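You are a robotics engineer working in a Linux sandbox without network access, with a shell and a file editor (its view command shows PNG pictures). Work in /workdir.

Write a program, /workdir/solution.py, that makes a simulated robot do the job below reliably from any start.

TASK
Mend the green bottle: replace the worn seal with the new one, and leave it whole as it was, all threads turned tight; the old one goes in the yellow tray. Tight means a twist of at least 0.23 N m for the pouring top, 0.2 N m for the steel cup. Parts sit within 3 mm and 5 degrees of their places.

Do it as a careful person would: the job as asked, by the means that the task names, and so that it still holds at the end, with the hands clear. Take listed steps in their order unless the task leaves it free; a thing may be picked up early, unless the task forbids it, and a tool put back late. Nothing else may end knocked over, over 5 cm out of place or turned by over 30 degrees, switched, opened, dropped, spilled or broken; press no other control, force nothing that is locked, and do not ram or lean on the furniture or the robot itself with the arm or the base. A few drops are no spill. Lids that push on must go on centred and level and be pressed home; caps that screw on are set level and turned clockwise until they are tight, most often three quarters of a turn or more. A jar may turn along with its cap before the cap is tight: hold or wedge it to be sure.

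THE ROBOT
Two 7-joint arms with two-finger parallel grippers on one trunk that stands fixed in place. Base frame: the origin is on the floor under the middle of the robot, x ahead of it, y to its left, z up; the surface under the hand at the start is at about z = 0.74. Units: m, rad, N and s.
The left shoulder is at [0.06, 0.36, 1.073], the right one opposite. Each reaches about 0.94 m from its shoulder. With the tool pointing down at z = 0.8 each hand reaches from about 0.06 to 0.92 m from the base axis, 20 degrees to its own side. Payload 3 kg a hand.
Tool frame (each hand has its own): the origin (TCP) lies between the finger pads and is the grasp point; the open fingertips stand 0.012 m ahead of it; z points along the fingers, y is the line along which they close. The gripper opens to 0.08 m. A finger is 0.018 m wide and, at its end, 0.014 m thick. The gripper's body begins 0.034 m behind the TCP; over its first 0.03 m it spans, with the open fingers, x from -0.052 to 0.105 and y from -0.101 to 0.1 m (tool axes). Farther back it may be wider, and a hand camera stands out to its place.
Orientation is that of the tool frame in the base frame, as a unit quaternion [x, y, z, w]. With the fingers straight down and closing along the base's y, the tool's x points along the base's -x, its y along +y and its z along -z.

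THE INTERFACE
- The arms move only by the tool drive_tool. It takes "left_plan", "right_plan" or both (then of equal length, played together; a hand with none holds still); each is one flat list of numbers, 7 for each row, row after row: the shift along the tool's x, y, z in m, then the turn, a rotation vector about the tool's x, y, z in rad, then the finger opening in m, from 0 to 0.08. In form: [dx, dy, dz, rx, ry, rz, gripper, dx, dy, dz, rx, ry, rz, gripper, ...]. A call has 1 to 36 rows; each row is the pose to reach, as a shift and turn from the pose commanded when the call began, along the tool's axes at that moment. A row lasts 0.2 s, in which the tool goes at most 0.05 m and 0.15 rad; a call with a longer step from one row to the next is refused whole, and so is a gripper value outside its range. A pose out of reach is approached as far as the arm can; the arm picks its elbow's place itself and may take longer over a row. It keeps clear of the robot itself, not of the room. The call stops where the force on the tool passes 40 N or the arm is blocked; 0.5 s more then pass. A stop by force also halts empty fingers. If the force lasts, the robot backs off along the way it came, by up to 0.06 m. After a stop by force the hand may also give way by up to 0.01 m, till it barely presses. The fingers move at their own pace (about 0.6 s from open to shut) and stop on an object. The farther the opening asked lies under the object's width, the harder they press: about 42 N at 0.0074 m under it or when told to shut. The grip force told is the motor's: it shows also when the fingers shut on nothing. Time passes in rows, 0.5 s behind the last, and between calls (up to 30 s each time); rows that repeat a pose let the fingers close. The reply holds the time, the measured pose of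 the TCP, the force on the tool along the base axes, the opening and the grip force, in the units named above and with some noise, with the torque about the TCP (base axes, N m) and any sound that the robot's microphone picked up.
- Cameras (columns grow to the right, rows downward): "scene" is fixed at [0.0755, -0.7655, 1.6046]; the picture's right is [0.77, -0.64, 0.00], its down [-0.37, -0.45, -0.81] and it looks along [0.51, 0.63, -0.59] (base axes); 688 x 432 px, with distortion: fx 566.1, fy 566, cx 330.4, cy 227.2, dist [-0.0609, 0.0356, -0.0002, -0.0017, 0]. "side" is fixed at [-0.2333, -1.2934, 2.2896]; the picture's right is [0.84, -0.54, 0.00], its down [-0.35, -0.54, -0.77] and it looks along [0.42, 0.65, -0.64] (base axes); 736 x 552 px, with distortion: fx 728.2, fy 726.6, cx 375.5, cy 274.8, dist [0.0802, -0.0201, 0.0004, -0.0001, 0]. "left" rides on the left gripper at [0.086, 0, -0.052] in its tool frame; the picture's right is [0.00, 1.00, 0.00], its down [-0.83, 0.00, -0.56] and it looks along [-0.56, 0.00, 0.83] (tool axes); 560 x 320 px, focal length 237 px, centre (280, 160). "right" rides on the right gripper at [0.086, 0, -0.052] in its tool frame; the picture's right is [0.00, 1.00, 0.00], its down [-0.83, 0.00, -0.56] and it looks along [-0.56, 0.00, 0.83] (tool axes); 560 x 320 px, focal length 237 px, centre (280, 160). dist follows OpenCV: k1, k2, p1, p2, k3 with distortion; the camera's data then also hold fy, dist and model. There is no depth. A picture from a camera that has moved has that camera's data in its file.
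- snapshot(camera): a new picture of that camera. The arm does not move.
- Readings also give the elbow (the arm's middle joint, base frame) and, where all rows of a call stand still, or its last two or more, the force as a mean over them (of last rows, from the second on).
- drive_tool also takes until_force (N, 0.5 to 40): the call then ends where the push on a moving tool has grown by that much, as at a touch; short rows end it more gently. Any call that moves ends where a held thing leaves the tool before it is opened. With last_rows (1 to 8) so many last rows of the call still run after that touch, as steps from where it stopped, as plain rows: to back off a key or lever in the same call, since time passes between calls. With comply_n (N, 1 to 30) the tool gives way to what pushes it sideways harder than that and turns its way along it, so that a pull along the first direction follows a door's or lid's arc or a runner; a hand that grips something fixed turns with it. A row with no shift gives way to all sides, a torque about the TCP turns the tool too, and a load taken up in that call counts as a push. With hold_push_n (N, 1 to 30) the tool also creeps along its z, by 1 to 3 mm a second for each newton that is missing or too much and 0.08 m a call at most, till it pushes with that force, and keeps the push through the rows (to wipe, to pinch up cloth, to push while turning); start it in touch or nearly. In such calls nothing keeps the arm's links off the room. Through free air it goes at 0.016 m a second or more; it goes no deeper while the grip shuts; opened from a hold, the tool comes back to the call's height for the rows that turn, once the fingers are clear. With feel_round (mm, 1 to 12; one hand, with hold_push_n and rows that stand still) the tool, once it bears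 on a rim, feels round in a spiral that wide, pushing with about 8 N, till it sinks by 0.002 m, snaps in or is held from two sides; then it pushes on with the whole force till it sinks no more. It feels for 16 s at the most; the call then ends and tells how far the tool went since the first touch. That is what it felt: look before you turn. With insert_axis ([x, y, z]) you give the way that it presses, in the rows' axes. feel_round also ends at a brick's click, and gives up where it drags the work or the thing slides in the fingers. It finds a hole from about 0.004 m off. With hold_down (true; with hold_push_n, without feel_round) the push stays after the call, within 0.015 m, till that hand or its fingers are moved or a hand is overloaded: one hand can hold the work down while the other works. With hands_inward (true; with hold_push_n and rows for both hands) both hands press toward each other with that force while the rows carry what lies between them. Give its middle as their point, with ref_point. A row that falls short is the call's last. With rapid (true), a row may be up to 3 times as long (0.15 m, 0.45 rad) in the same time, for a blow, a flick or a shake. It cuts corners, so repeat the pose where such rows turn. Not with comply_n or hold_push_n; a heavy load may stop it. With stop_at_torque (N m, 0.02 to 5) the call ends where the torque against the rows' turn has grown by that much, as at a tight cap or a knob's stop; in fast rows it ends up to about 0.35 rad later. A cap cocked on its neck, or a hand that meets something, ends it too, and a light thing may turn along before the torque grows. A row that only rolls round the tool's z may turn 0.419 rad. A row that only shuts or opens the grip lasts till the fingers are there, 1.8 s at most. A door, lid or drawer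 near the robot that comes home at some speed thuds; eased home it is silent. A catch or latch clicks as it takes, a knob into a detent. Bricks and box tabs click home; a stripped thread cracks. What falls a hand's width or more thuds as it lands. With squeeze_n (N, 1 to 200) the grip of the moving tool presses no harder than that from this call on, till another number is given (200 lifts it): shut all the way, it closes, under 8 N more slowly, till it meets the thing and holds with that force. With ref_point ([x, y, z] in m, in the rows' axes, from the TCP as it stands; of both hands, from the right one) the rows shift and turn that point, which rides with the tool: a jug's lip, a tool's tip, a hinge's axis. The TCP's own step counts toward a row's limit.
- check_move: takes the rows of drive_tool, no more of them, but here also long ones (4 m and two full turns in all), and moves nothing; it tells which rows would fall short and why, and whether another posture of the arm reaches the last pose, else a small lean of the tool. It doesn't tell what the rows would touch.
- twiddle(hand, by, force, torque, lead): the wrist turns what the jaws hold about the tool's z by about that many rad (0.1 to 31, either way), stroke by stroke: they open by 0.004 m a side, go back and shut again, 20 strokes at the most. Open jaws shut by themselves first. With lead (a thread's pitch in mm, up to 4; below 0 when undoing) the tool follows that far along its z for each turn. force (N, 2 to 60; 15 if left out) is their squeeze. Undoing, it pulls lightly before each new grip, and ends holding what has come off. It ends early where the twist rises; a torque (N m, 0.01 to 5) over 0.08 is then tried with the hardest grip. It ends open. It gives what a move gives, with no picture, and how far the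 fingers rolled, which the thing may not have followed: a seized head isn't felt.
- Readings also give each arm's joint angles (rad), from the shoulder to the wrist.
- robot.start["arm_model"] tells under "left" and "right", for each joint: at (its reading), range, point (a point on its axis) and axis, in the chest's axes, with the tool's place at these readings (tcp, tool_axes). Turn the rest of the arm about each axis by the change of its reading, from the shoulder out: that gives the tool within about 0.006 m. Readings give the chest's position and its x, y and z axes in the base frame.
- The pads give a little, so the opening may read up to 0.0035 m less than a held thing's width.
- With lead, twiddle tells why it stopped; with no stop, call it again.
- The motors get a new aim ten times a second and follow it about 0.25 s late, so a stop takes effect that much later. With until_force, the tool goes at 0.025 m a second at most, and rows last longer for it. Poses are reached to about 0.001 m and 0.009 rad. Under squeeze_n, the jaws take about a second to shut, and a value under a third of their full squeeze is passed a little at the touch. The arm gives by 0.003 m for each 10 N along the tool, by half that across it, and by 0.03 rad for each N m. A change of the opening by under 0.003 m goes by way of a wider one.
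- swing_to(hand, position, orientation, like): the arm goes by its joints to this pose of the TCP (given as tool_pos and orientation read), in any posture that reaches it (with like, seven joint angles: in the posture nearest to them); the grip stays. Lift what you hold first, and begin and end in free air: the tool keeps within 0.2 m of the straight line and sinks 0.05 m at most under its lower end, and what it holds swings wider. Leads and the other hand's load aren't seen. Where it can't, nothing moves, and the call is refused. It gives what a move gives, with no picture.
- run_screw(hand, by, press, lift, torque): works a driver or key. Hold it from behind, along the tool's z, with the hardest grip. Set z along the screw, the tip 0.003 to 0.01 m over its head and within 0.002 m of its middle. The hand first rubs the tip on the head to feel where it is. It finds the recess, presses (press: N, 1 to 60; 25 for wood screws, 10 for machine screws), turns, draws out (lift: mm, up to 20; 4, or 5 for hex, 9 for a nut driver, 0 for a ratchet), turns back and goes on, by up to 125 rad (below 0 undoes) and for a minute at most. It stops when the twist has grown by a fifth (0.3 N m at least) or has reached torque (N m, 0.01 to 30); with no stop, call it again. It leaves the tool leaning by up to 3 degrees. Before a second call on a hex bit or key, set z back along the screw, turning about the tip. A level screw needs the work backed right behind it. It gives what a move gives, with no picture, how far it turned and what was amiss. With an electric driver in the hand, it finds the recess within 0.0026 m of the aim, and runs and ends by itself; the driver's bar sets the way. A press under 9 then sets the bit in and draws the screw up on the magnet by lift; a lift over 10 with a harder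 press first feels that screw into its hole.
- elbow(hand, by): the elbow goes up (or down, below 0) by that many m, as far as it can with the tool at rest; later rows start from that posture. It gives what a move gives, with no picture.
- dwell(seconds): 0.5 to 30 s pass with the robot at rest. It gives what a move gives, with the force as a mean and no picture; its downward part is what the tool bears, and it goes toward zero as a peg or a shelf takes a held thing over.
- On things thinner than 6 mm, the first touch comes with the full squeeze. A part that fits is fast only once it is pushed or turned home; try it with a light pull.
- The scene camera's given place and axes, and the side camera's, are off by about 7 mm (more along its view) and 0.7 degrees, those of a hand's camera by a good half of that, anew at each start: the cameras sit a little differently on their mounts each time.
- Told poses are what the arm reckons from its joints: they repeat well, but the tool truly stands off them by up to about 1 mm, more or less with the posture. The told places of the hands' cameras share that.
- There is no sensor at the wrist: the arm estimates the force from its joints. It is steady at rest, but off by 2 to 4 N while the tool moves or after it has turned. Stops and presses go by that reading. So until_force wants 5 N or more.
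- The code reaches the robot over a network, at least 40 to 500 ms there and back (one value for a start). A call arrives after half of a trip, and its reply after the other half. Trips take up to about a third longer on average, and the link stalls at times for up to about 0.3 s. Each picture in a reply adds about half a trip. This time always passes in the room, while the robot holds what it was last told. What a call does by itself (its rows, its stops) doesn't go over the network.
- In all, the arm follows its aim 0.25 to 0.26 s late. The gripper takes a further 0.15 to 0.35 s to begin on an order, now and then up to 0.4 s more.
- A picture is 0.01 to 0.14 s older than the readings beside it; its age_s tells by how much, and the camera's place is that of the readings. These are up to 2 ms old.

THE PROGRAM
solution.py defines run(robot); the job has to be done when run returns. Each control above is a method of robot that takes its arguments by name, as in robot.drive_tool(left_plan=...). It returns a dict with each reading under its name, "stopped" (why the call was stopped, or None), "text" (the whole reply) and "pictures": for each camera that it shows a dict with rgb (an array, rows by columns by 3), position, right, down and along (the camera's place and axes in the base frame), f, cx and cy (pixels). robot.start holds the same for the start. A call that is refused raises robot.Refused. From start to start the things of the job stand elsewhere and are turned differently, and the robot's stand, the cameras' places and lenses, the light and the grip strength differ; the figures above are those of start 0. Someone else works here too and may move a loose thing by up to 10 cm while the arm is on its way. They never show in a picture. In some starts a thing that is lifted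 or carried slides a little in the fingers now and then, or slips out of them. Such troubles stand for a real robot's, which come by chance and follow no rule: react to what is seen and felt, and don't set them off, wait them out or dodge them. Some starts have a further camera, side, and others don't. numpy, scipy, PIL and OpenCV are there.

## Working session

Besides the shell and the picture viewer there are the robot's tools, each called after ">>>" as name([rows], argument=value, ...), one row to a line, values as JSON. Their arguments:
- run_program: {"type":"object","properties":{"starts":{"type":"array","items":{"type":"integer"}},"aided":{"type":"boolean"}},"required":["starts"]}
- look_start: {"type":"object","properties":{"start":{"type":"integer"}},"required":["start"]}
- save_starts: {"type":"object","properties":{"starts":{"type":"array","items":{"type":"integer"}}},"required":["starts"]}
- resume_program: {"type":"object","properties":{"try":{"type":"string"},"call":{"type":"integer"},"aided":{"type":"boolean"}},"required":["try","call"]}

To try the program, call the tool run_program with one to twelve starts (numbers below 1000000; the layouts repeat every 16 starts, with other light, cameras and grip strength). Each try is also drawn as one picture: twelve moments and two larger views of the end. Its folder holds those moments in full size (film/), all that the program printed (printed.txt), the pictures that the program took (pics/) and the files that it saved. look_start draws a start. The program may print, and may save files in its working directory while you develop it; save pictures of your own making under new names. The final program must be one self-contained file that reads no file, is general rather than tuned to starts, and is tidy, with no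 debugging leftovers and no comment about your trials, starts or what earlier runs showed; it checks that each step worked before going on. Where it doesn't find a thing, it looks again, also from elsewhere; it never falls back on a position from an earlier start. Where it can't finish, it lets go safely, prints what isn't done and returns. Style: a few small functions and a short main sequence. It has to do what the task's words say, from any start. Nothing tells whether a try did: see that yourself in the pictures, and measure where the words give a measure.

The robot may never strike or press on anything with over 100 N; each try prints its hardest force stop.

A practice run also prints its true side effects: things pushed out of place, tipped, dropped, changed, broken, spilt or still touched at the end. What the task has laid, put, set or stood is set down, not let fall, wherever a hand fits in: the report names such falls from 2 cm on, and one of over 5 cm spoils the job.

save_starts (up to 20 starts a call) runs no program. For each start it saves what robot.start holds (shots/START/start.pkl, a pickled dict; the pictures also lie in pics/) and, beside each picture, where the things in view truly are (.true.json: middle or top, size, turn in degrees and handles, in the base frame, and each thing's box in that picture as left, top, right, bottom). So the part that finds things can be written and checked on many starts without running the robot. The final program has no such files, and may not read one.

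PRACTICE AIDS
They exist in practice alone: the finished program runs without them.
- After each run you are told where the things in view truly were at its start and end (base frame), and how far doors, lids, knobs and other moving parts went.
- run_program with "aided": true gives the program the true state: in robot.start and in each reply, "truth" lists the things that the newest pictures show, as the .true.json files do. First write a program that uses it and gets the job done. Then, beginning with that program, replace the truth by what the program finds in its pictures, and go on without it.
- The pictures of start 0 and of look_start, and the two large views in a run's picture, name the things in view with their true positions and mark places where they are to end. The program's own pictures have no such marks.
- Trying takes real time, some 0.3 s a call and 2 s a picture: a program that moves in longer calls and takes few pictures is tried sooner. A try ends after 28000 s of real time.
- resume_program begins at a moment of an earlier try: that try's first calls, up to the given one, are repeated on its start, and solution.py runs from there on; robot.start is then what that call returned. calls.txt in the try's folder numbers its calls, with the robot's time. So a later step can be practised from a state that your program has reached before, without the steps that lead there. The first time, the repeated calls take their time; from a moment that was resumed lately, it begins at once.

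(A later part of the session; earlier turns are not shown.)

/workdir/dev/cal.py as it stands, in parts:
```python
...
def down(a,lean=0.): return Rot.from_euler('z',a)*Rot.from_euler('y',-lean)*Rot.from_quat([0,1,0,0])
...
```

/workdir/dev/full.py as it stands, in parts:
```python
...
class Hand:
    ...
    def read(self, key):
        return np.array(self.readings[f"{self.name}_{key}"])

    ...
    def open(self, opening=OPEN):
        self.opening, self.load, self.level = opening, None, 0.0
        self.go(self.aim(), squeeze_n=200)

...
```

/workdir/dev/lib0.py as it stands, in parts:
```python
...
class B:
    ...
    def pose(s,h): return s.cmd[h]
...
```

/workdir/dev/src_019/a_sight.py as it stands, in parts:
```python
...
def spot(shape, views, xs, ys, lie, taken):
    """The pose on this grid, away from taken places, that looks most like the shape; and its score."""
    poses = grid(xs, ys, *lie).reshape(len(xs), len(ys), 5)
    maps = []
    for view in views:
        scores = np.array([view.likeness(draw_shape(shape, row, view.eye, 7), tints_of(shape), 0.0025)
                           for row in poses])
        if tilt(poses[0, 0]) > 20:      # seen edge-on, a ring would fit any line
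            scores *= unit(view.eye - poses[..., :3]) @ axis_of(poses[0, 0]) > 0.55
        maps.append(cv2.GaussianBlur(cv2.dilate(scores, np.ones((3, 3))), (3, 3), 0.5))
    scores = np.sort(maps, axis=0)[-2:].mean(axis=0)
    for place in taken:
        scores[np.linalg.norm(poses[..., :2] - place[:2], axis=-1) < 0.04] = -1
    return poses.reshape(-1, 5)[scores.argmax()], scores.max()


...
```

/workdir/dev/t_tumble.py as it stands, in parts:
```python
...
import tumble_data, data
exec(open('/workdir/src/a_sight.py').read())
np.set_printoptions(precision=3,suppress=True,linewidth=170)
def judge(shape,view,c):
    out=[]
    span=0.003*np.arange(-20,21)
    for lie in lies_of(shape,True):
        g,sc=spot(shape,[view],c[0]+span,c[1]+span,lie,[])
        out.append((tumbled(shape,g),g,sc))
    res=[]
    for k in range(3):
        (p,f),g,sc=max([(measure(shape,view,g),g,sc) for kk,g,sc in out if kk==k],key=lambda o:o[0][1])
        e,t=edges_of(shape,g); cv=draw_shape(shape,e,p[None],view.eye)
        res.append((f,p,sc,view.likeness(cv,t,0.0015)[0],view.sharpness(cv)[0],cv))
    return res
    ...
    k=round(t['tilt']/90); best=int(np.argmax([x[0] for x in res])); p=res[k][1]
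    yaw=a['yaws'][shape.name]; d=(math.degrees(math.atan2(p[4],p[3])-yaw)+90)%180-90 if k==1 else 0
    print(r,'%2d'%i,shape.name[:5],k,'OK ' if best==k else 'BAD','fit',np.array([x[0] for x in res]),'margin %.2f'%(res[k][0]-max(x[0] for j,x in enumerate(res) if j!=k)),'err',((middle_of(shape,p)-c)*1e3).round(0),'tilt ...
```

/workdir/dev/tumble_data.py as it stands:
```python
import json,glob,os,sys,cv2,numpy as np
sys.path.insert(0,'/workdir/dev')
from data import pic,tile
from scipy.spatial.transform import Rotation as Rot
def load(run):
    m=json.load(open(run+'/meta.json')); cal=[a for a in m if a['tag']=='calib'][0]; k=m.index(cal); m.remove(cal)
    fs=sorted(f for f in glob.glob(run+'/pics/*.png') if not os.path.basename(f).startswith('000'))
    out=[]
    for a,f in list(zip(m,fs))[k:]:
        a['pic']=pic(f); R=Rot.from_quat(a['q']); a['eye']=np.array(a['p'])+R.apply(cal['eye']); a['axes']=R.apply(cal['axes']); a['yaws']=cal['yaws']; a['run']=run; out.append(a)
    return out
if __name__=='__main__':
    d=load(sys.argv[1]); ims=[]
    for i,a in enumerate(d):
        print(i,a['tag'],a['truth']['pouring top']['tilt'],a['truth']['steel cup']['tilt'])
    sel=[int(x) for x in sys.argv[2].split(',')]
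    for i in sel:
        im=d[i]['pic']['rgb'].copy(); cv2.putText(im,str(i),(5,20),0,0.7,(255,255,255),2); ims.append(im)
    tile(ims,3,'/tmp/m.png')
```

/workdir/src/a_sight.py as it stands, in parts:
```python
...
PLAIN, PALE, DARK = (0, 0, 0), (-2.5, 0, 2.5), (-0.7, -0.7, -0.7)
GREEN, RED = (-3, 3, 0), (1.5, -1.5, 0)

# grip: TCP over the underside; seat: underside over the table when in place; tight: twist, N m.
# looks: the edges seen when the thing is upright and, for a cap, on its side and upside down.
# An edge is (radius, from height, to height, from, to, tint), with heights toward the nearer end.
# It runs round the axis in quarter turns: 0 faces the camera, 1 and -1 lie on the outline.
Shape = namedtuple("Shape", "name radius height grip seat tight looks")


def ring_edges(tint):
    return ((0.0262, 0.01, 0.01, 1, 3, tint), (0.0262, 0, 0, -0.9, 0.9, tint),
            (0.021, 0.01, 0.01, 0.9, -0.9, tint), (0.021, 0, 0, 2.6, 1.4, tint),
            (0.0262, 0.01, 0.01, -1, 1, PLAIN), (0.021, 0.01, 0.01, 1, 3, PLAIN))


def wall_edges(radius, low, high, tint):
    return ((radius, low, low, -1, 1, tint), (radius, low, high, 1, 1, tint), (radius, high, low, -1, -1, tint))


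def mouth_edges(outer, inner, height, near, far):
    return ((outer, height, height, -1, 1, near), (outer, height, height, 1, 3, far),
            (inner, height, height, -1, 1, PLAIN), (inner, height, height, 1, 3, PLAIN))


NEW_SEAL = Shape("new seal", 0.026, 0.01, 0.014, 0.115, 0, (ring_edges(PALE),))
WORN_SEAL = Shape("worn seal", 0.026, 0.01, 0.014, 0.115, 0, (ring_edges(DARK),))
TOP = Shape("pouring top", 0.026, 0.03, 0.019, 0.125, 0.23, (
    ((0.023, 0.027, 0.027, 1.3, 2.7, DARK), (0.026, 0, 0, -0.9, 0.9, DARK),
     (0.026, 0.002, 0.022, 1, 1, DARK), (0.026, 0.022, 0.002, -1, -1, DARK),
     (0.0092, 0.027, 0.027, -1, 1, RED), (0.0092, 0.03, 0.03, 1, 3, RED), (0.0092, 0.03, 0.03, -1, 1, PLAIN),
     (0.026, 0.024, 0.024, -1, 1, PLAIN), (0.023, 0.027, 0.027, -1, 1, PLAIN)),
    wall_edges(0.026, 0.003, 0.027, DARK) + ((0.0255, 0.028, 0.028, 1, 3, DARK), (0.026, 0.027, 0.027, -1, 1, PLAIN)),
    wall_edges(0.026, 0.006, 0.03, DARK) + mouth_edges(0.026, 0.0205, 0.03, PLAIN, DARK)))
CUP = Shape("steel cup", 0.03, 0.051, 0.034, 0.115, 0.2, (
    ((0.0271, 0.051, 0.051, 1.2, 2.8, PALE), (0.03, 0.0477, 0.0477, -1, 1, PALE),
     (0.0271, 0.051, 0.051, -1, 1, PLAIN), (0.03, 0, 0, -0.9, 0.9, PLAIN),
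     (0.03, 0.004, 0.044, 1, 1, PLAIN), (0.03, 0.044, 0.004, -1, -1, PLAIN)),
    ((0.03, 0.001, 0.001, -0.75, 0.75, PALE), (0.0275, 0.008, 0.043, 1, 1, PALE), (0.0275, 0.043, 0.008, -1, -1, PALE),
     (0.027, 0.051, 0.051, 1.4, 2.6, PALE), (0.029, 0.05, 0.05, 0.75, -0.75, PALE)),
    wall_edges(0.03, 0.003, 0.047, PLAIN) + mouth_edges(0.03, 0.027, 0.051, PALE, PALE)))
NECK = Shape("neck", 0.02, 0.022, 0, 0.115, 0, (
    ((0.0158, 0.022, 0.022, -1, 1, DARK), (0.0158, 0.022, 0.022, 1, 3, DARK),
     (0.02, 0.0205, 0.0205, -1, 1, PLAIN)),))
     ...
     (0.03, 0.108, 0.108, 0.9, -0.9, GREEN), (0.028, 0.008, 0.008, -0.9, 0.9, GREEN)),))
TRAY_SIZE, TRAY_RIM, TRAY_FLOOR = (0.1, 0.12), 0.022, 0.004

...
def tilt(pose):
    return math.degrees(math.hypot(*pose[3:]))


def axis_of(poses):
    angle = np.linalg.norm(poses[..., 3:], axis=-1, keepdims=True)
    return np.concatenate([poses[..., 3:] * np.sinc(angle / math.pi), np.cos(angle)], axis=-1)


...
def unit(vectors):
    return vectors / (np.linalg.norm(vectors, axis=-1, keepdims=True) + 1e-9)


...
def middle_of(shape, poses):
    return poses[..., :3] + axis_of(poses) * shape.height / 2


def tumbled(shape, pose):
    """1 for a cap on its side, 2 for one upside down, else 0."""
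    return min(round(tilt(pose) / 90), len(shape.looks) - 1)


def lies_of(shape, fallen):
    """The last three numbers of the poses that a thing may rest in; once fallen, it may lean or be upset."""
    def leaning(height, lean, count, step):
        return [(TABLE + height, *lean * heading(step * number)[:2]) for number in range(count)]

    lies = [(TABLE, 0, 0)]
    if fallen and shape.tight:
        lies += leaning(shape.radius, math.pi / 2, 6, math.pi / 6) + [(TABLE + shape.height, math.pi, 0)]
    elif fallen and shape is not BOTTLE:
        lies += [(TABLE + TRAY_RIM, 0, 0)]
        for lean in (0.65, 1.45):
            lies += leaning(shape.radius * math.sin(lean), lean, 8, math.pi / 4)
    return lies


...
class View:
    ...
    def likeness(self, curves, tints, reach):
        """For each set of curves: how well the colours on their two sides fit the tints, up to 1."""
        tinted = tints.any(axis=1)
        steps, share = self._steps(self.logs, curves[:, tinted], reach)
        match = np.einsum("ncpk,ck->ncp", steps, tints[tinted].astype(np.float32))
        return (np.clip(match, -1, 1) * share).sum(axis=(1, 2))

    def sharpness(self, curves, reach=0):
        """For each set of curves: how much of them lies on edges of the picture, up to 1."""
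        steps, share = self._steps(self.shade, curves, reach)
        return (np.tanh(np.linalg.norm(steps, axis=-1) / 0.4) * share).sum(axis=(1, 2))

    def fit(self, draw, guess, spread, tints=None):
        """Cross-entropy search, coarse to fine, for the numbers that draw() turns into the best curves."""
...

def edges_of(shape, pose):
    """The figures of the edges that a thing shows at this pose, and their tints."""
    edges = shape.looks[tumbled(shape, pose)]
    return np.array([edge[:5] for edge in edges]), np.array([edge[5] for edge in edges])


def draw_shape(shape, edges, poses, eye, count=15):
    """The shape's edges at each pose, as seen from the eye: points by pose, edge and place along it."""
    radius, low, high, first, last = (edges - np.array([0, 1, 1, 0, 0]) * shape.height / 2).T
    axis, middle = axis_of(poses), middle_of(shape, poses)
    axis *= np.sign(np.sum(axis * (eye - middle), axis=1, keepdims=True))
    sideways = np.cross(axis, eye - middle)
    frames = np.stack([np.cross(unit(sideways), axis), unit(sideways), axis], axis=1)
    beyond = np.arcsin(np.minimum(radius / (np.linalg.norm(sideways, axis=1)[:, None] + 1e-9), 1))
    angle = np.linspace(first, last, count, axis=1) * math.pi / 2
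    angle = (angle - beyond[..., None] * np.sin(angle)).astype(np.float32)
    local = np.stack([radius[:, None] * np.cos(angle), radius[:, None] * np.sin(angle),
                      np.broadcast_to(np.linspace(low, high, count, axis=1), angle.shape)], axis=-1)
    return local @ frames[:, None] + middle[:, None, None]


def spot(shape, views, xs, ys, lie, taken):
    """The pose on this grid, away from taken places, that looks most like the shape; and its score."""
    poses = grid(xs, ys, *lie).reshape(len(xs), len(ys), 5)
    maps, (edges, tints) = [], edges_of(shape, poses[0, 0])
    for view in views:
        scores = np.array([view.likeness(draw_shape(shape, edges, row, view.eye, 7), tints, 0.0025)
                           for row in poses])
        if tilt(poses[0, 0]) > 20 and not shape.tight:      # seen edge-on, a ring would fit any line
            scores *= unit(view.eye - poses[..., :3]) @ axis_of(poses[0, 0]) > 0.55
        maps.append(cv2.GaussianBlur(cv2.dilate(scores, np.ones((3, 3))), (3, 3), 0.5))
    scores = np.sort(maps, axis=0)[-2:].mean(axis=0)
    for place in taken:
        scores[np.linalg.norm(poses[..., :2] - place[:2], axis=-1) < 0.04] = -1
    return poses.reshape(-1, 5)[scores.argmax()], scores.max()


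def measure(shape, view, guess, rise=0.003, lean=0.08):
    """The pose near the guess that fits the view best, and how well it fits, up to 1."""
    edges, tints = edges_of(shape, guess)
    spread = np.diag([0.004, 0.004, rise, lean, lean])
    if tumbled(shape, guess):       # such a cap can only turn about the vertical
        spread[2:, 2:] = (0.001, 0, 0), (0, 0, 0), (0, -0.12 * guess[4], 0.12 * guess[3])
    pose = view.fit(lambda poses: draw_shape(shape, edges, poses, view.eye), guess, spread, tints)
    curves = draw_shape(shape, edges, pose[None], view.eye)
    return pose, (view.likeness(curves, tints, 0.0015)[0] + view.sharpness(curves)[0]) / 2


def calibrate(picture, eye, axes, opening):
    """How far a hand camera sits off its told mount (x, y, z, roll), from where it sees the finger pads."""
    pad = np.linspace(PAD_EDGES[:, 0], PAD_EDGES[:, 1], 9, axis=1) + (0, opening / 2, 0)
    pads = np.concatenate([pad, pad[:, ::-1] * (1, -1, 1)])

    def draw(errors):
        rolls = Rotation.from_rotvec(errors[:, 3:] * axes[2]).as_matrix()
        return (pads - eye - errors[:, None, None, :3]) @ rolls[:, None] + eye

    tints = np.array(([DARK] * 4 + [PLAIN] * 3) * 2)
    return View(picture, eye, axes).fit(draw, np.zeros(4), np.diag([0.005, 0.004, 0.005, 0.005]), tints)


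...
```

```bash
cd /workdir && python - <<'E'
s=open('src/a_sight.py').read()
old=s[s.index('# grip: TCP over'):s.index('TRAY_SIZE, TRAY_RIM')]
new='''# grip: TCP over the underside; seat: underside over the table when in place; tight: twist, N m.
# looks: its edges when upright and, of a cap, on its side from the closed end, from the mouth, and upside down.
Shape = namedtuple("Shape", "name radius height grip seat tight looks")


def arc(radius, height, first, last, tint=PLAIN):
    """An edge round the axis, in quarter turns: 0 faces the camera, 1 and -1 lie on the outline.

    Heights are counted toward the end that is nearer to the camera.
    """
    return [(radius, height, height, first, last, tint)]


def sides(radius, low, high, tint=PLAIN):
    return [(radius, low, high, 1, 1, tint), (radius, high, low, -1, -1, tint)]


def ring(tint):
    return (arc(0.0262, 0.01, 1, 3, tint) + arc(0.0262, 0, -0.9, 0.9, tint) + arc(0.0262, 0.01, -1, 1)
            + arc(0.021, 0.01, 0.9, -0.9, tint) + arc(0.021, 0, 2.6, 1.4, tint) + arc(0.021, 0.01, 1, 3))


TOP_FACE = (arc(0.026, 0, -0.9, 0.9, DARK) + sides(0.026, 0.002, 0.022, DARK) + arc(0.026, 0.024, -1, 1)
            + arc(0.023, 0.027, 1.3, 2.7, DARK) + arc(0.023, 0.027, -1, 1)
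            + arc(0.0092, 0.027, -1, 1, RED) + arc(0.0092, 0.03, 1, 3, RED) + arc(0.0092, 0.03, -1, 1))
TOP_MOUTH = (arc(0.026, 0.006, -1, 1, DARK) + sides(0.026, 0.006, 0.03, DARK) + arc(0.026, 0.03, 1, 3, DARK)
             + arc(0.026, 0.03, -1, 1) + arc(0.0205, 0.03, -1, 1) + arc(0.0205, 0.03, 1, 3))
CUP_FACE = (arc(0.03, 0, -0.9, 0.9) + sides(0.03, 0.004, 0.044) + arc(0.03, 0.0477, -1, 1, PALE)
            + arc(0.0271, 0.051, 1.2, 2.8, PALE) + arc(0.0271, 0.051, -1, 1))
CUP_MOUTH = (arc(0.03, 0.003, -1, 1) + sides(0.03, 0.003, 0.047) + arc(0.03, 0.051, -1, 1, PALE)
             + arc(0.03, 0.051, 1, 3, PALE) + arc(0.027, 0.051, -1, 1) + arc(0.027, 0.051, 1, 3))
CUP_WALL = arc(0.03, 0.001, -0.75, 0.75, PALE) + sides(0.0275, 0.008, 0.043, PALE)

NEW_SEAL = Shape("new seal", 0.026, 0.01, 0.014, 0.115, 0, [ring(PALE)])
WORN_SEAL = Shape("worn seal", 0.026, 0.01, 0.014, 0.115, 0, [ring(DARK)])
TOP = Shape("pouring top", 0.026, 0.03, 0.019, 0.125, 0.23, [TOP_FACE, TOP_FACE, TOP_MOUTH, TOP_MOUTH])
CUP = Shape("steel cup", 0.03, 0.051, 0.034, 0.115, 0.2, [
    CUP_FACE, CUP_WALL + arc(0.028, 0.0505, 0.7, -0.7, PALE) + arc(0.028, 0.0505, 1, 3),
    CUP_WALL + arc(0.0275, 0.051, 1.3, 2.7, PALE) + arc(0.0275, 0.051, -1, 1), CUP_MOUTH])
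NECK = Shape("neck", 0.02, 0.022, 0, 0.115, 0, [
    arc(0.0158, 0.022, -1, 1, DARK) + arc(0.0158, 0.022, 1, 3, DARK) + arc(0.02, 0.0205, -1, 1)])
BOTTLE = Shape("bottle", 0.03, 0.166, 0.06, 0, 0, [
    arc(0.028, 0.008, -0.9, 0.9, GREEN) + sides(0.028, 0.01, 0.105, GREEN) + arc(0.03, 0.108, 0.9, -0.9, GREEN)])
'''
s=s.replace(old,new)
s=s.replace('''Shape = namedtuple("Shape", "name radius height grip seat tight looks")
''','''Shape = namedtuple("Shape", "name radius height grip seat tight looks")
Shape.__hash__ = lambda shape: hash(shape.name)
''')
old=s[s.index('def tumbled'):s.index('def lies_of')]
s=s.replace(old,'''def tumbled(shape, pose):
    """Whether this is a cap on its side or upside down."""
    return shape.tight > 0 and tilt(pose) > 45


''')
s=s.replace("leaning(shape.radius, math.pi / 2, 6, math.pi / 6)","leaning(shape.radius, math.pi / 2, 12, math.pi / 6)")
old=s[s.index('def edges_of'):s.index('def draw_shape')]
s=s.replace(old,'''def look_of(shape, poses, eye):
    """Which of its looks a thing shows to the eye at each pose."""
    axis = axis_of(poses)
    from_mouth = np.sum(axis * (eye - middle_of(shape, poses)), axis=-1) < 0
    return np.where(abs(axis[..., 2]) < 0.7, 1 + from_mouth, 3 * from_mouth) % len(shape.looks)


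def edges_of(shape, look):
    """The figures of the edges of a look, and their tints."""
    return np.array([edge[:5] for edge in shape.looks[look]]), np.array([edge[5] for edge in shape.looks[look]])


''')
old=s[s.index('    maps, (edges, tints)'):s.index('        if tilt(poses[0, 0]) > 20')]
s=s.replace(old,'''    maps = []
    for view in views:
        looks, scores = look_of(shape, poses, view.eye), np.zeros(poses.shape[:2])
        for look in np.unique(looks):
            edges, tints = edges_of(shape, look)
            scores[looks == look] = np.concatenate([
                view.likeness(draw_shape(shape, edges, batch, view.eye, 7), tints, 0.0025)
                for batch in np.array_split(poses[looks == look], 1 + np.sum(looks == look) // 500)])
''')
s=s.replace("edges, tints = edges_of(shape, guess)","edges, tints = edges_of(shape, look_of(shape, guess, view.eye))")
open('src/a_sight.py','w').write(s)
s=open('dev/t_tumble.py').read()
s=s.replace("out.append((tumbled(shape,g),g,sc))","out.append((round(tilt(g)/90),g,sc))")
s=s.replace("e,t=edges_of(shape,g)","e,t=edges_of(shape,look_of(shape,g,view.eye))")
s=s.replace("d=(math.degrees(math.atan2(p[4],p[3])-yaw)+90)%180-90","d=(math.degrees(math.atan2(p[4],p[3])-yaw)+90)%360-90")
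s=s.replace("'%.1fs'","'look',look_of(shape,p,view.eye),'%.1fs'")
open('dev/t_tumble.py','w').write(s)
E
OMP_NUM_THREADS=1 python dev/t_tumble.py | sort -k3,4 -s | cut -c1-190
```

```text
101  0 pouri 0 OK  fit [0.914 0.414 0.787] margin 0.13 err [ 1.  1. -1.] tilt 0 dir 0 look 0 4.6s
101 36 pouri 0 OK  fit [0.778 0.543 0.676] margin 0.10 err [ 0. -0.  2.] tilt 1 dir 0 look 0 4.7s
101 43 pouri 0 OK  fit [0.818 0.525 0.704] margin 0.11 err [ 0.  0. -0.] tilt 1 dir 0 look 0 4.7s
101 44 pouri 0 OK  fit [0.824 0.559 0.724] margin 0.10 err [0. 0. 0.] tilt 1 dir 0 look 0 4.8s
101 45 pouri 0 OK  fit [0.92  0.556 0.824] margin 0.10 err [-0.  0. -1.] tilt 0 dir 0 look 0 4.6s
101 46 pouri 0 OK  fit [0.797 0.542 0.709] margin 0.09 err [ 0.  0. -1.] tilt 1 dir 0 look 0 4.6s
101 51 pouri 0 OK  fit [0.915 0.413 0.805] margin 0.11 err [ 0.  1. -1.] tilt 0 dir 0 look 0 4.5s
104  0 pouri 0 OK  fit [0.914 0.547 0.821] margin 0.09 err [-1. -1. -1.] tilt 1 dir 0 look 0 4.3s
107  0 pouri 0 OK  fit [0.898 0.608 0.79 ] margin 0.11 err [ 0.  1. -1.] tilt 1 dir 0 look 0 4.2s
107 53 pouri 0 OK  fit [0.696 0.498 0.496] margin 0.20 err [-1. -0.  1.] tilt 1 dir 0 look 0 3.5s
101 19 pouri 1 OK  fit [0.316 0.884 0.555] margin 0.33 err [ 0.  0. -1.] tilt 90 dir 178 look 2 4.7s
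101 26 pouri 1 OK  fit [0.544 0.875 0.577] margin 0.30 err [ 1.  0. -2.] tilt 90 dir 177 look 1 4.7s
101 27 pouri 1 OK  fit [0.439 0.884 0.616] margin 0.27 err [ 1.  1. -0.] tilt 90 dir 177 look 2 4.7s
101 28 pouri 1 OK  fit [0.472 0.88  0.634] margin 0.25 err [ 1.  0. -1.] tilt 90 dir 177 look 1 4.8s
101 29 pouri 1 OK  fit [0.376 0.755 0.469] margin 0.29 err [ 0.  0. -1.] tilt 90 dir 177 look 1 4.8s
101 34 pouri 1 OK  fit [0.52  0.808 0.62 ] margin 0.19 err [ 1.  0. -1.] tilt 90 dir 178 look 1 4.9s
101 53 pouri 1 OK  fit [0.447 0.79  0.597] margin 0.19 err [-0. -0. -1.] tilt 90 dir 0 look 1 4.8s
104  2 pouri 1 OK  fit [0.281 0.838 0.528] margin 0.31 err [-0.  0. -0.] tilt 90 dir -1 look 1 4.6s
104  9 pouri 1 OK  fit [0.516 0.878 0.605] margin 0.27 err [-1. -0. -1.] tilt 90 dir -0 look 2 4.0s
104 10 pouri 1 OK  fit [0.474 0.807 0.564] margin 0.24 err [-1. -0. -1.] tilt 90 dir 0 look 2 4.7s
104 11 pouri 1 OK  fit [0.389 0.821 0.482] margin 0.34 err [-0. -0. -1.] tilt 90 dir 0 look 2 4.1s
104 12 pouri 1 OK  fit [0.468 0.883 0.656] margin 0.23 err [-2. -0. -1.] tilt 90 dir -0 look 2 4.1s
104 17 pouri 1 OK  fit [0.548 0.857 0.644] margin 0.21 err [-2. -1. -1.] tilt 90 dir -1 look 2 3.9s
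107  2 pouri 1 OK  fit [0.443 0.773 0.459] margin 0.31 err [-1. -1. -1.] tilt 91 dir -3 look 1 4.6s
107  9 pouri 1 OK  fit [0.456 0.875 0.576] margin 0.30 err [-1. -1. -1.] tilt 91 dir -3 look 2 4.6s
107 10 pouri 1 OK  fit [0.526 0.839 0.542] margin 0.30 err [-0. -1. -2.] tilt 91 dir -3 look 2 4.4s
107 11 pouri 1 OK  fit [0.259 0.752 0.316] margin 0.44 err [-7.  4.  7.] tilt 91 dir -3 look 2 4.8s
107 12 pouri 1 OK  fit [0.564 0.871 0.608] margin 0.26 err [-1. -1. -2.] tilt 91 dir -4 look 1 4.7s
107 17 pouri 1 OK  fit [0.54  0.786 0.697] margin 0.09 err [-1. -1. -1.] tilt 91 dir -4 look 2 4.6s
107 36 pouri 1 OK  fit [0.463 0.866 0.511] margin 0.35 err [-0. -0. -0.] tilt 90 dir 180 look 2 3.9s
107 43 pouri 1 OK  fit [0.516 0.851 0.554] margin 0.30 err [ 0.  0. -1.] tilt 90 dir 180 look 1 4.6s
107 44 pouri 1 OK  fit [0.402 0.722 0.5  ] margin 0.22 err [ 0.  0. -1.] tilt 90 dir 181 look 1 5.1s
107 45 pouri 1 OK  fit [0.256 0.682 0.391] margin 0.29 err [-0.  0. -1.] tilt 90 dir 180 look 1 4.6s
107 46 pouri 1 OK  fit [0.495 0.852 0.48 ] margin 0.36 err [-0. -0. -1.] tilt 90 dir 180 look 2 4.6s
107 51 pouri 1 OK  fit [0.472 0.813 0.596] margin 0.22 err [-0. -0. -1.] tilt 90 dir 180 look 1 3.5s
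101  2 pouri 2 OK  fit [0.502 0.487 0.532] margin 0.03 err [-4. -5. -2.] tilt 181 dir 0 look 3 4.5s
101  9 pouri 2 OK  fit [0.615 0.676 0.82 ] margin 0.14 err [ 0.  0. -1.] tilt 180 dir 0 look 3 4.6s
101 10 pouri 2 OK  fit [0.547 0.582 0.682] margin 0.10 err [-0.  0. -1.] tilt 182 dir 0 look 3 4.6s
101 11 pouri 2 OK  fit [0.523 0.583 0.605] margin 0.02 err [-0. -0. -0.] tilt 180 dir 0 look 3 4.5s
101 12 pouri 2 OK  fit [0.53  0.597 0.643] margin 0.05 err [-1.  0. -0.] tilt 180 dir 0 look 3 4.6s
101 17 pouri 2 OK  fit [0.622 0.671 0.841] margin 0.17 err [ 1.  1. -1.] tilt 180 dir 0 look 3 4.6s
104 19 pouri 2 OK  fit [0.423 0.499 0.579] margin 0.08 err [-1. -0. -0.] tilt 181 dir 0 look 3 4.2s
107 19 pouri 2 OK  fit [0.412 0.472 0.499] margin 0.03 err [-1.  4. -3.] tilt 190 dir 0 look 3 4.2s
107 26 pouri 2 OK  fit [0.613 0.643 0.817] margin 0.17 err [ 0.  0. -1.] tilt 180 dir 0 look 3 4.6s
107 27 pouri 2 OK  fit [0.622 0.642 0.729] margin 0.09 err [ 0.  0. -1.] tilt 180 dir 0 look 3 4.9s
107 28 pouri 2 OK  fit [0.63  0.664 0.861] margin 0.20 err [ 1. -0. -2.] tilt 180 dir 0 look 3 4.4s
107 29 pouri 2 OK  fit [0.502 0.547 0.609] margin 0.06 err [ 0.  0. -0.] tilt 181 dir 0 look 3 4.8s
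107 34 pouri 2 OK  fit [0.621 0.496 0.76 ] margin 0.14 err [ 0.  0. -1.] tilt 180 dir 0 look 3 4.6s
101  3 steel 0 OK  fit [0.768 0.307 0.635] margin 0.13 err [ 0. -0.  0.] tilt 1 dir 0 look 0 3.3s
101 56 steel 0 OK  fit [0.805 0.457 0.7  ] margin 0.10 err [0. 0. 1.] tilt 1 dir 0 look 0 3.4s
104  3 steel 0 OK  fit [0.772 0.309 0.599] margin 0.17 err [-1.  0.  1.] tilt 0 dir 0 look 0 3.0s
107  3 steel 0 OK  fit [0.761 0.328 0.609] margin 0.15 err [ 0. -0.  1.] tilt 0 dir 0 look 0 3.3s
107 56 steel 0 OK  fit [0.771 0.433 0.607] margin 0.16 err [-1. -0. -0.] tilt 1 dir 0 look 0 2.5s
101  5 steel 1 OK  fit [0.354 0.547 0.341] margin 0.19 err [ 5.  7. -4.] tilt 102 dir -4 look 1 3.2s
101 13 steel 1 OK  fit [0.35  0.617 0.33 ] margin 0.27 err [ 0.  0. -1.] tilt 90 dir 2 look 2 3.2s
101 14 steel 1 OK  fit [0.421 0.68  0.351] margin 0.26 err [-0. -3. -5.] tilt 90 dir 181 look 1 3.3s
101 15 steel 1 OK  fit [0.377 0.484 0.27 ] margin 0.11 err [-5.  0.  3.] tilt 90 dir 1 look 1 3.4s
101 16 steel 1 OK  fit [0.32  0.589 0.311] margin 0.27 err [ 0.  0. -1.] tilt 90 dir 2 look 2 3.2s
101 20 steel 1 OK  fit [0.414 0.646 0.321] margin 0.23 err [ 1.  2. -0.] tilt 90 dir -1 look 2 3.4s
101 39 steel 1 OK  fit [0.484 0.67  0.407] margin 0.19 err [ 2.  1. -4.] tilt 90 dir 179 look 2 3.4s
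101 47 steel 1 OK  fit [0.371 0.5   0.335] margin 0.13 err [-0. -7. -5.] tilt 99 dir 183 look 1 3.3s
101 48 steel 1 OK  fit [0.43  0.596 0.355] margin 0.17 err [0. 2. 4.] tilt 90 dir 180 look 1 3.4s
101 49 steel 1 OK  fit [0.45  0.7   0.343] margin 0.25 err [ 2.  2. -5.] tilt 90 dir 0 look 1 3.0s
101 50 steel 1 OK  fit [0.385 0.619 0.34 ] margin 0.23 err [ 2. -1. -5.] tilt 90 dir 181 look 2 3.1s
101 54 steel 1 OK  fit [0.379 0.629 0.402] margin 0.23 err [3. 6. 1.] tilt 90 dir 180 look 1 2.9s
104  5 steel 1 OK  fit [0.427 0.566 0.351] margin 0.14 err [-1.  3.  4.] tilt 91 dir -1 look 1 3.0s
104 13 steel 1 OK  fit [0.359 0.678 0.357] margin 0.32 err [-0.  3. -5.] tilt 91 dir 2 look 2 2.5s
104 14 steel 1 OK  fit [0.366 0.533 0.337] margin 0.17 err [-0. -0.  0.] tilt 90 dir -2 look 1 2.7s
104 15 steel 1 OK  fit [0.398 0.536 0.312] margin 0.14 err [-0.  4.  3.] tilt 90 dir -2 look 1 2.6s
104 16 steel 1 OK  fit [0.375 0.578 0.322] margin 0.20 err [-0. -4. -2.] tilt 90 dir 178 look 1 2.6s
104 20 steel 1 OK  fit [0.441 0.646 0.33 ] margin 0.21 err [-1. -2. -1.] tilt 91 dir -1 look 2 2.8s
107  5 steel 1 OK  fit [0.43  0.509 0.364] margin 0.08 err [ 3. -1.  3.] tilt 90 dir 2 look 1 3.3s
107 13 steel 1 OK  fit [0.392 0.574 0.347] margin 0.18 err [ 3.  2. -6.] tilt 96 dir 9 look 2 3.3s
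107 14 steel 1 OK  fit [0.482 0.628 0.352] margin 0.15 err [ 5. -4. -4.] tilt 90 dir -1 look 2 3.4s
107 15 steel 1 OK  fit [0.413 0.586 0.355] margin 0.17 err [2. 1. 4.] tilt 90 dir -0 look 1 3.4s
107 16 steel 1 OK  fit [0.313 0.539 0.381] margin 0.16 err [-6. -6. -7.] tilt 102 dir -4 look 1 3.3s
107 20 steel 1 OK  fit [0.257 0.654 0.364] margin 0.29 err [-0. -1.  0.] tilt 90 dir 1 look 2 3.4s
107 39 steel 1 OK  fit [0.418 0.595 0.432] margin 0.16 err [-11.  -4. -13.] tilt 105 dir -0 look 1 3.0s
107 47 steel 1 OK  fit [0.382 0.561 0.348] margin 0.18 err [ 10.   7. -10.] tilt 104 dir 179 look 1 3.3s
107 48 steel 1 OK  fit [0.413 0.575 0.346] margin 0.16 err [11.  5. -9.] tilt 102 dir 181 look 1 3.1s
107 49 steel 1 OK  fit [0.439 0.677 0.3  ] margin 0.24 err [-2. -2. -6.] tilt 90 dir -0 look 1 2.5s
107 50 steel 1 OK  fit [0.393 0.562 0.347] margin 0.17 err [ 10.   8. -10.] tilt 104 dir 179 look 1 2.9s
107 54 steel 1 OK  fit [0.35  0.611 0.277] margin 0.26 err [-9. -6.  3.] tilt 90 dir 180 look 1 2.5s
101 22 steel 2 OK  fit [0.743 0.456 0.875] margin 0.13 err [0. 0. 2.] tilt 180 dir 0 look 3 3.4s
101 30 steel 2 OK  fit [0.751 0.495 0.867] margin 0.12 err [0. 1. 1.] tilt 180 dir 0 look 3 3.4s
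101 31 steel 2 OK  fit [0.753 0.49  0.844] margin 0.09 err [-0.  0. -0.] tilt 181 dir 0 look 3 3.9s
101 32 steel 2 OK  fit [0.726 0.5   0.829] margin 0.10 err [1. 1. 2.] tilt 181 dir 0 look 3 3.4s
101 33 steel 2 OK  fit [0.776 0.504 0.874] margin 0.10 err [-1.  0.  1.] tilt 180 dir 0 look 3 3.4s
101 37 steel 2 OK  fit [0.797 0.338 0.853] margin 0.06 err [-0.  0. -0.] tilt 181 dir 0 look 3 3.5s
107 22 steel 2 OK  fit [0.695 0.474 0.865] margin 0.17 err [-0.  0.  1.] tilt 182 dir 0 look 3 3.4s
107 31 steel 2 OK  fit [0.755 0.514 0.882] margin 0.13 err [-0.  0.  1.] tilt 180 dir 0 look 3 3.5s
107 32 steel 2 OK  fit [0.714 0.486 0.793] margin 0.08 err [ 0. -1.  1.] tilt 180 dir 0 look 3 3.4s
107 33 steel 2 OK  fit [0.733 0.494 0.863] margin 0.13 err [1. 1. 1.] tilt 180 dir 0 look 3 3.3s
107 37 steel 2 OK  fit [0.799 0.443 0.857] margin 0.06 err [ 1.  0. -0.] tilt 180 dir 0 look 3 3.0s
```

```bash
cd /workdir && python - <<'E'
s=open('src/a_sight.py').read()
old=s[s.index('def measure'):s.index('def calibrate')]
new='''def measure(shape, view, guess, rise=0.003, lean=0.08):
    """The pose near the guess that fits the view best, and how well it fits, up to 1."""
    edges, tints = edges_of(shape, look_of(shape, guess, view.eye))

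    def draw(poses):
        if tumbled(shape, guess):       # it rests on its side or its end, so only its bearing is open
            poses[:, 2], poses[:, 3:] = guess[2], unit(poses[:, 3:]) * np.linalg.norm(guess[3:])
        return draw_shape(shape, edges, poses, view.eye)

    pose = view.fit(draw, guess, np.diag([0.004, 0.004, rise, lean, lean]), tints)
    curves = draw(pose[None])
    return pose, (view.likeness(curves, tints, 0.0015)[0] + view.sharpness(curves)[0]) / 2


'''
s=s.replace(old,new)
s=s.replace("arc(0.0275, 0.051, -1, 1), CUP_MOUTH","arc(0.0275, 0.051, -0.9, 0.9, DARK), CUP_MOUTH")
open('src/a_sight.py','w').write(s)
E
OMP_NUM_THREADS=1 python dev/t_tumble.py | sort -k3,4 -s | cut -c1-190 | grep  "steel\|BAD\|pouri 2"
```

```text
101  2 pouri 2 OK  fit [0.502 0.329 0.519] margin 0.02 err [-4. -5.  0.] tilt 180 dir 0 look 3 4.0s
101  9 pouri 2 OK  fit [0.615 0.487 0.808] margin 0.19 err [-0. -1.  0.] tilt 180 dir 0 look 3 4.7s
101 10 pouri 2 OK  fit [0.547 0.45  0.675] margin 0.13 err [-0.  0.  0.] tilt 180 dir 0 look 3 4.4s
101 11 pouri 2 OK  fit [0.523 0.431 0.605] margin 0.08 err [-0. -0.  0.] tilt 180 dir 0 look 3 3.9s
101 12 pouri 2 OK  fit [0.53  0.436 0.644] margin 0.11 err [-1.  0.  0.] tilt 180 dir 0 look 3 4.4s
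101 17 pouri 2 OK  fit [0.622 0.427 0.827] margin 0.20 err [-0. -1.  0.] tilt 180 dir 0 look 3 3.7s
104 19 pouri 2 OK  fit [0.423 0.451 0.575] margin 0.12 err [-0. -1.  0.] tilt 180 dir 0 look 3 3.4s
107 19 pouri 2 OK  fit [0.412 0.414 0.452] margin 0.04 err [1. 6. 0.] tilt 180 dir 0 look 3 3.5s
107 26 pouri 2 OK  fit [0.613 0.488 0.805] margin 0.19 err [-0. -1.  0.] tilt 180 dir 0 look 3 3.4s
107 27 pouri 2 OK  fit [0.622 0.424 0.727] margin 0.10 err [-0. -0.  0.] tilt 180 dir 0 look 3 3.6s
107 28 pouri 2 OK  fit [0.63  0.504 0.849] margin 0.22 err [-0.  1.  0.] tilt 180 dir 0 look 3 3.7s
107 29 pouri 2 OK  fit [0.502 0.441 0.6  ] margin 0.10 err [0. 0. 0.] tilt 180 dir 0 look 3 3.5s
107 34 pouri 2 OK  fit [0.621 0.458 0.756] margin 0.13 err [-0. -1.  0.] tilt 180 dir 0 look 3 3.5s
101  3 steel 0 OK  fit [0.768 0.3   0.587] margin 0.18 err [ 0. -0.  0.] tilt 1 dir 0 look 0 3.6s
101 56 steel 0 OK  fit [0.805 0.429 0.632] margin 0.17 err [0. 0. 1.] tilt 1 dir 0 look 0 3.4s
104  3 steel 0 OK  fit [0.772 0.304 0.571] margin 0.20 err [-1.  0.  1.] tilt 0 dir 0 look 0 2.9s
107  3 steel 0 OK  fit [0.761 0.288 0.592] margin 0.17 err [ 0. -0.  1.] tilt 0 dir 0 look 0 2.5s
107 56 steel 0 OK  fit [0.771 0.431 0.604] margin 0.17 err [-1. -0. -0.] tilt 1 dir 0 look 0 2.8s
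101  5 steel 1 OK  fit [0.354 0.459 0.346] margin 0.11 err [2. 2. 0.] tilt 90 dir 7 look 1 3.5s
101 13 steel 1 OK  fit [0.35  0.561 0.331] margin 0.21 err [0. 1. 0.] tilt 90 dir 0 look 2 3.5s
101 14 steel 1 OK  fit [0.421 0.642 0.338] margin 0.22 err [ 2. -0.  0.] tilt 90 dir 2 look 2 3.5s
101 15 steel 1 OK  fit [0.377 0.493 0.309] margin 0.12 err [4. 0. 0.] tilt 90 dir -3 look 1 3.5s
101 16 steel 1 OK  fit [0.32  0.58  0.321] margin 0.26 err [ 2. -0.  0.] tilt 90 dir 4 look 2 3.5s
101 20 steel 1 OK  fit [0.414 0.597 0.351] margin 0.18 err [1. 2. 0.] tilt 90 dir -1 look 2 2.7s
101 39 steel 1 OK  fit [0.484 0.581 0.329] margin 0.10 err [2. 0. 0.] tilt 90 dir 179 look 2 3.7s
101 47 steel 1 OK  fit [0.371 0.43  0.346] margin 0.06 err [3. 1. 0.] tilt 90 dir 182 look 1 3.4s
101 48 steel 1 OK  fit [0.43  0.487 0.363] margin 0.06 err [ 1. -3.  0.] tilt 90 dir 181 look 1 2.9s
101 49 steel 1 OK  fit [0.45  0.62  0.317] margin 0.17 err [ 2. -1.  0.] tilt 90 dir 178 look 2 2.9s
101 50 steel 1 OK  fit [0.385 0.61  0.339] margin 0.22 err [ 2. -2.  0.] tilt 90 dir 1 look 1 2.7s
101 54 steel 1 OK  fit [0.379 0.561 0.263] margin 0.18 err [1. 5. 0.] tilt 90 dir 177 look 1 3.6s
104  5 steel 1 OK  fit [0.427 0.494 0.342] margin 0.07 err [-2.  3.  0.] tilt 90 dir -1 look 1 2.9s
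104 13 steel 1 OK  fit [0.359 0.592 0.342] margin 0.23 err [ 0. -2.  0.] tilt 90 dir -2 look 2 3.4s
104 14 steel 1 OK  fit [0.366 0.509 0.31 ] margin 0.14 err [-1. -1.  0.] tilt 90 dir -2 look 1 3.4s
104 15 steel 1 OK  fit [0.398 0.509 0.3  ] margin 0.11 err [-1.  0.  0.] tilt 90 dir -2 look 1 3.4s
104 16 steel 1 OK  fit [0.375 0.629 0.29 ] margin 0.25 err [-1. -4.  0.] tilt 90 dir 178 look 1 3.4s
104 20 steel 1 OK  fit [0.441 0.585 0.306] margin 0.14 err [-2. -2.  0.] tilt 90 dir 0 look 2 2.5s
107  5 steel 1 OK  fit [0.43  0.451 0.355] margin 0.02 err [-9. -6.  0.] tilt 90 dir 90 look 2 2.5s
107 13 steel 1 OK  fit [0.392 0.595 0.345] margin 0.20 err [ 1. -2.  0.] tilt 90 dir -1 look 2 2.7s
107 14 steel 1 OK  fit [0.482 0.619 0.351] margin 0.14 err [ 2. -3.  0.] tilt 90 dir -0 look 2 2.6s
107 15 steel 1 OK  fit [0.413 0.51  0.354] margin 0.10 err [ 2. -0.  0.] tilt 90 dir -0 look 1 2.6s
107 16 steel 1 OK  fit [0.313 0.513 0.384] margin 0.13 err [1. 1. 0.] tilt 90 dir -0 look 1 2.6s
107 20 steel 1 OK  fit [0.257 0.598 0.248] margin 0.34 err [-0. -1.  0.] tilt 90 dir 0 look 2 2.5s
107 39 steel 1 OK  fit [0.418 0.604 0.312] margin 0.19 err [-2.  2.  0.] tilt 90 dir 179 look 2 2.5s
107 47 steel 1 OK  fit [0.382 0.45  0.331] margin 0.07 err [-3.  1.  0.] tilt 90 dir 182 look 1 2.7s
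107 48 steel 1 OK  fit [0.413 0.43  0.325] margin 0.02 err [-3.  1.  0.] tilt 90 dir 182 look 1 2.8s
107 49 steel 1 OK  fit [0.439 0.602 0.299] margin 0.16 err [0. 1. 0.] tilt 90 dir 179 look 2 2.8s
107 50 steel 1 OK  fit [0.393 0.46  0.345] margin 0.07 err [-3.  1.  0.] tilt 90 dir 182 look 1 2.6s
107 54 steel 1 OK  fit [0.35  0.566 0.26 ] margin 0.22 err [-4. -1.  0.] tilt 90 dir 182 look 1 2.8s
101 22 steel 2 OK  fit [0.743 0.417 0.864] margin 0.12 err [0. 1. 1.] tilt 180 dir 0 look 3 2.6s
101 30 steel 2 OK  fit [0.751 0.475 0.858] margin 0.11 err [0. 1. 1.] tilt 180 dir 0 look 3 3.3s
101 31 steel 2 OK  fit [0.753 0.39  0.836] margin 0.08 err [0. 1. 1.] tilt 180 dir 0 look 3 3.5s
101 32 steel 2 OK  fit [0.726 0.48  0.815] margin 0.09 err [1. 1. 1.] tilt 180 dir 0 look 3 3.6s
101 33 steel 2 OK  fit [0.776 0.5   0.872] margin 0.10 err [-1.  0.  1.] tilt 180 dir 0 look 3 3.6s
101 37 steel 2 OK  fit [0.797 0.319 0.85 ] margin 0.05 err [0. 1. 1.] tilt 180 dir 0 look 3 3.7s
107 22 steel 2 OK  fit [0.695 0.43  0.846] margin 0.15 err [-0.  0.  1.] tilt 180 dir 0 look 3 2.5s
107 31 steel 2 OK  fit [0.755 0.507 0.876] margin 0.12 err [-0.  0.  1.] tilt 180 dir 0 look 3 2.5s
107 32 steel 2 OK  fit [0.714 0.484 0.792] margin 0.08 err [ 0. -1.  1.] tilt 180 dir 0 look 3 2.5s
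107 33 steel 2 OK  fit [0.733 0.485 0.862] margin 0.13 err [1. 1. 1.] tilt 180 dir 0 look 3 2.6s
107 37 steel 2 OK  fit [0.799 0.4   0.861] margin 0.06 err [1. 0. 1.] tilt 180 dir 0 look 3 2.5s
```

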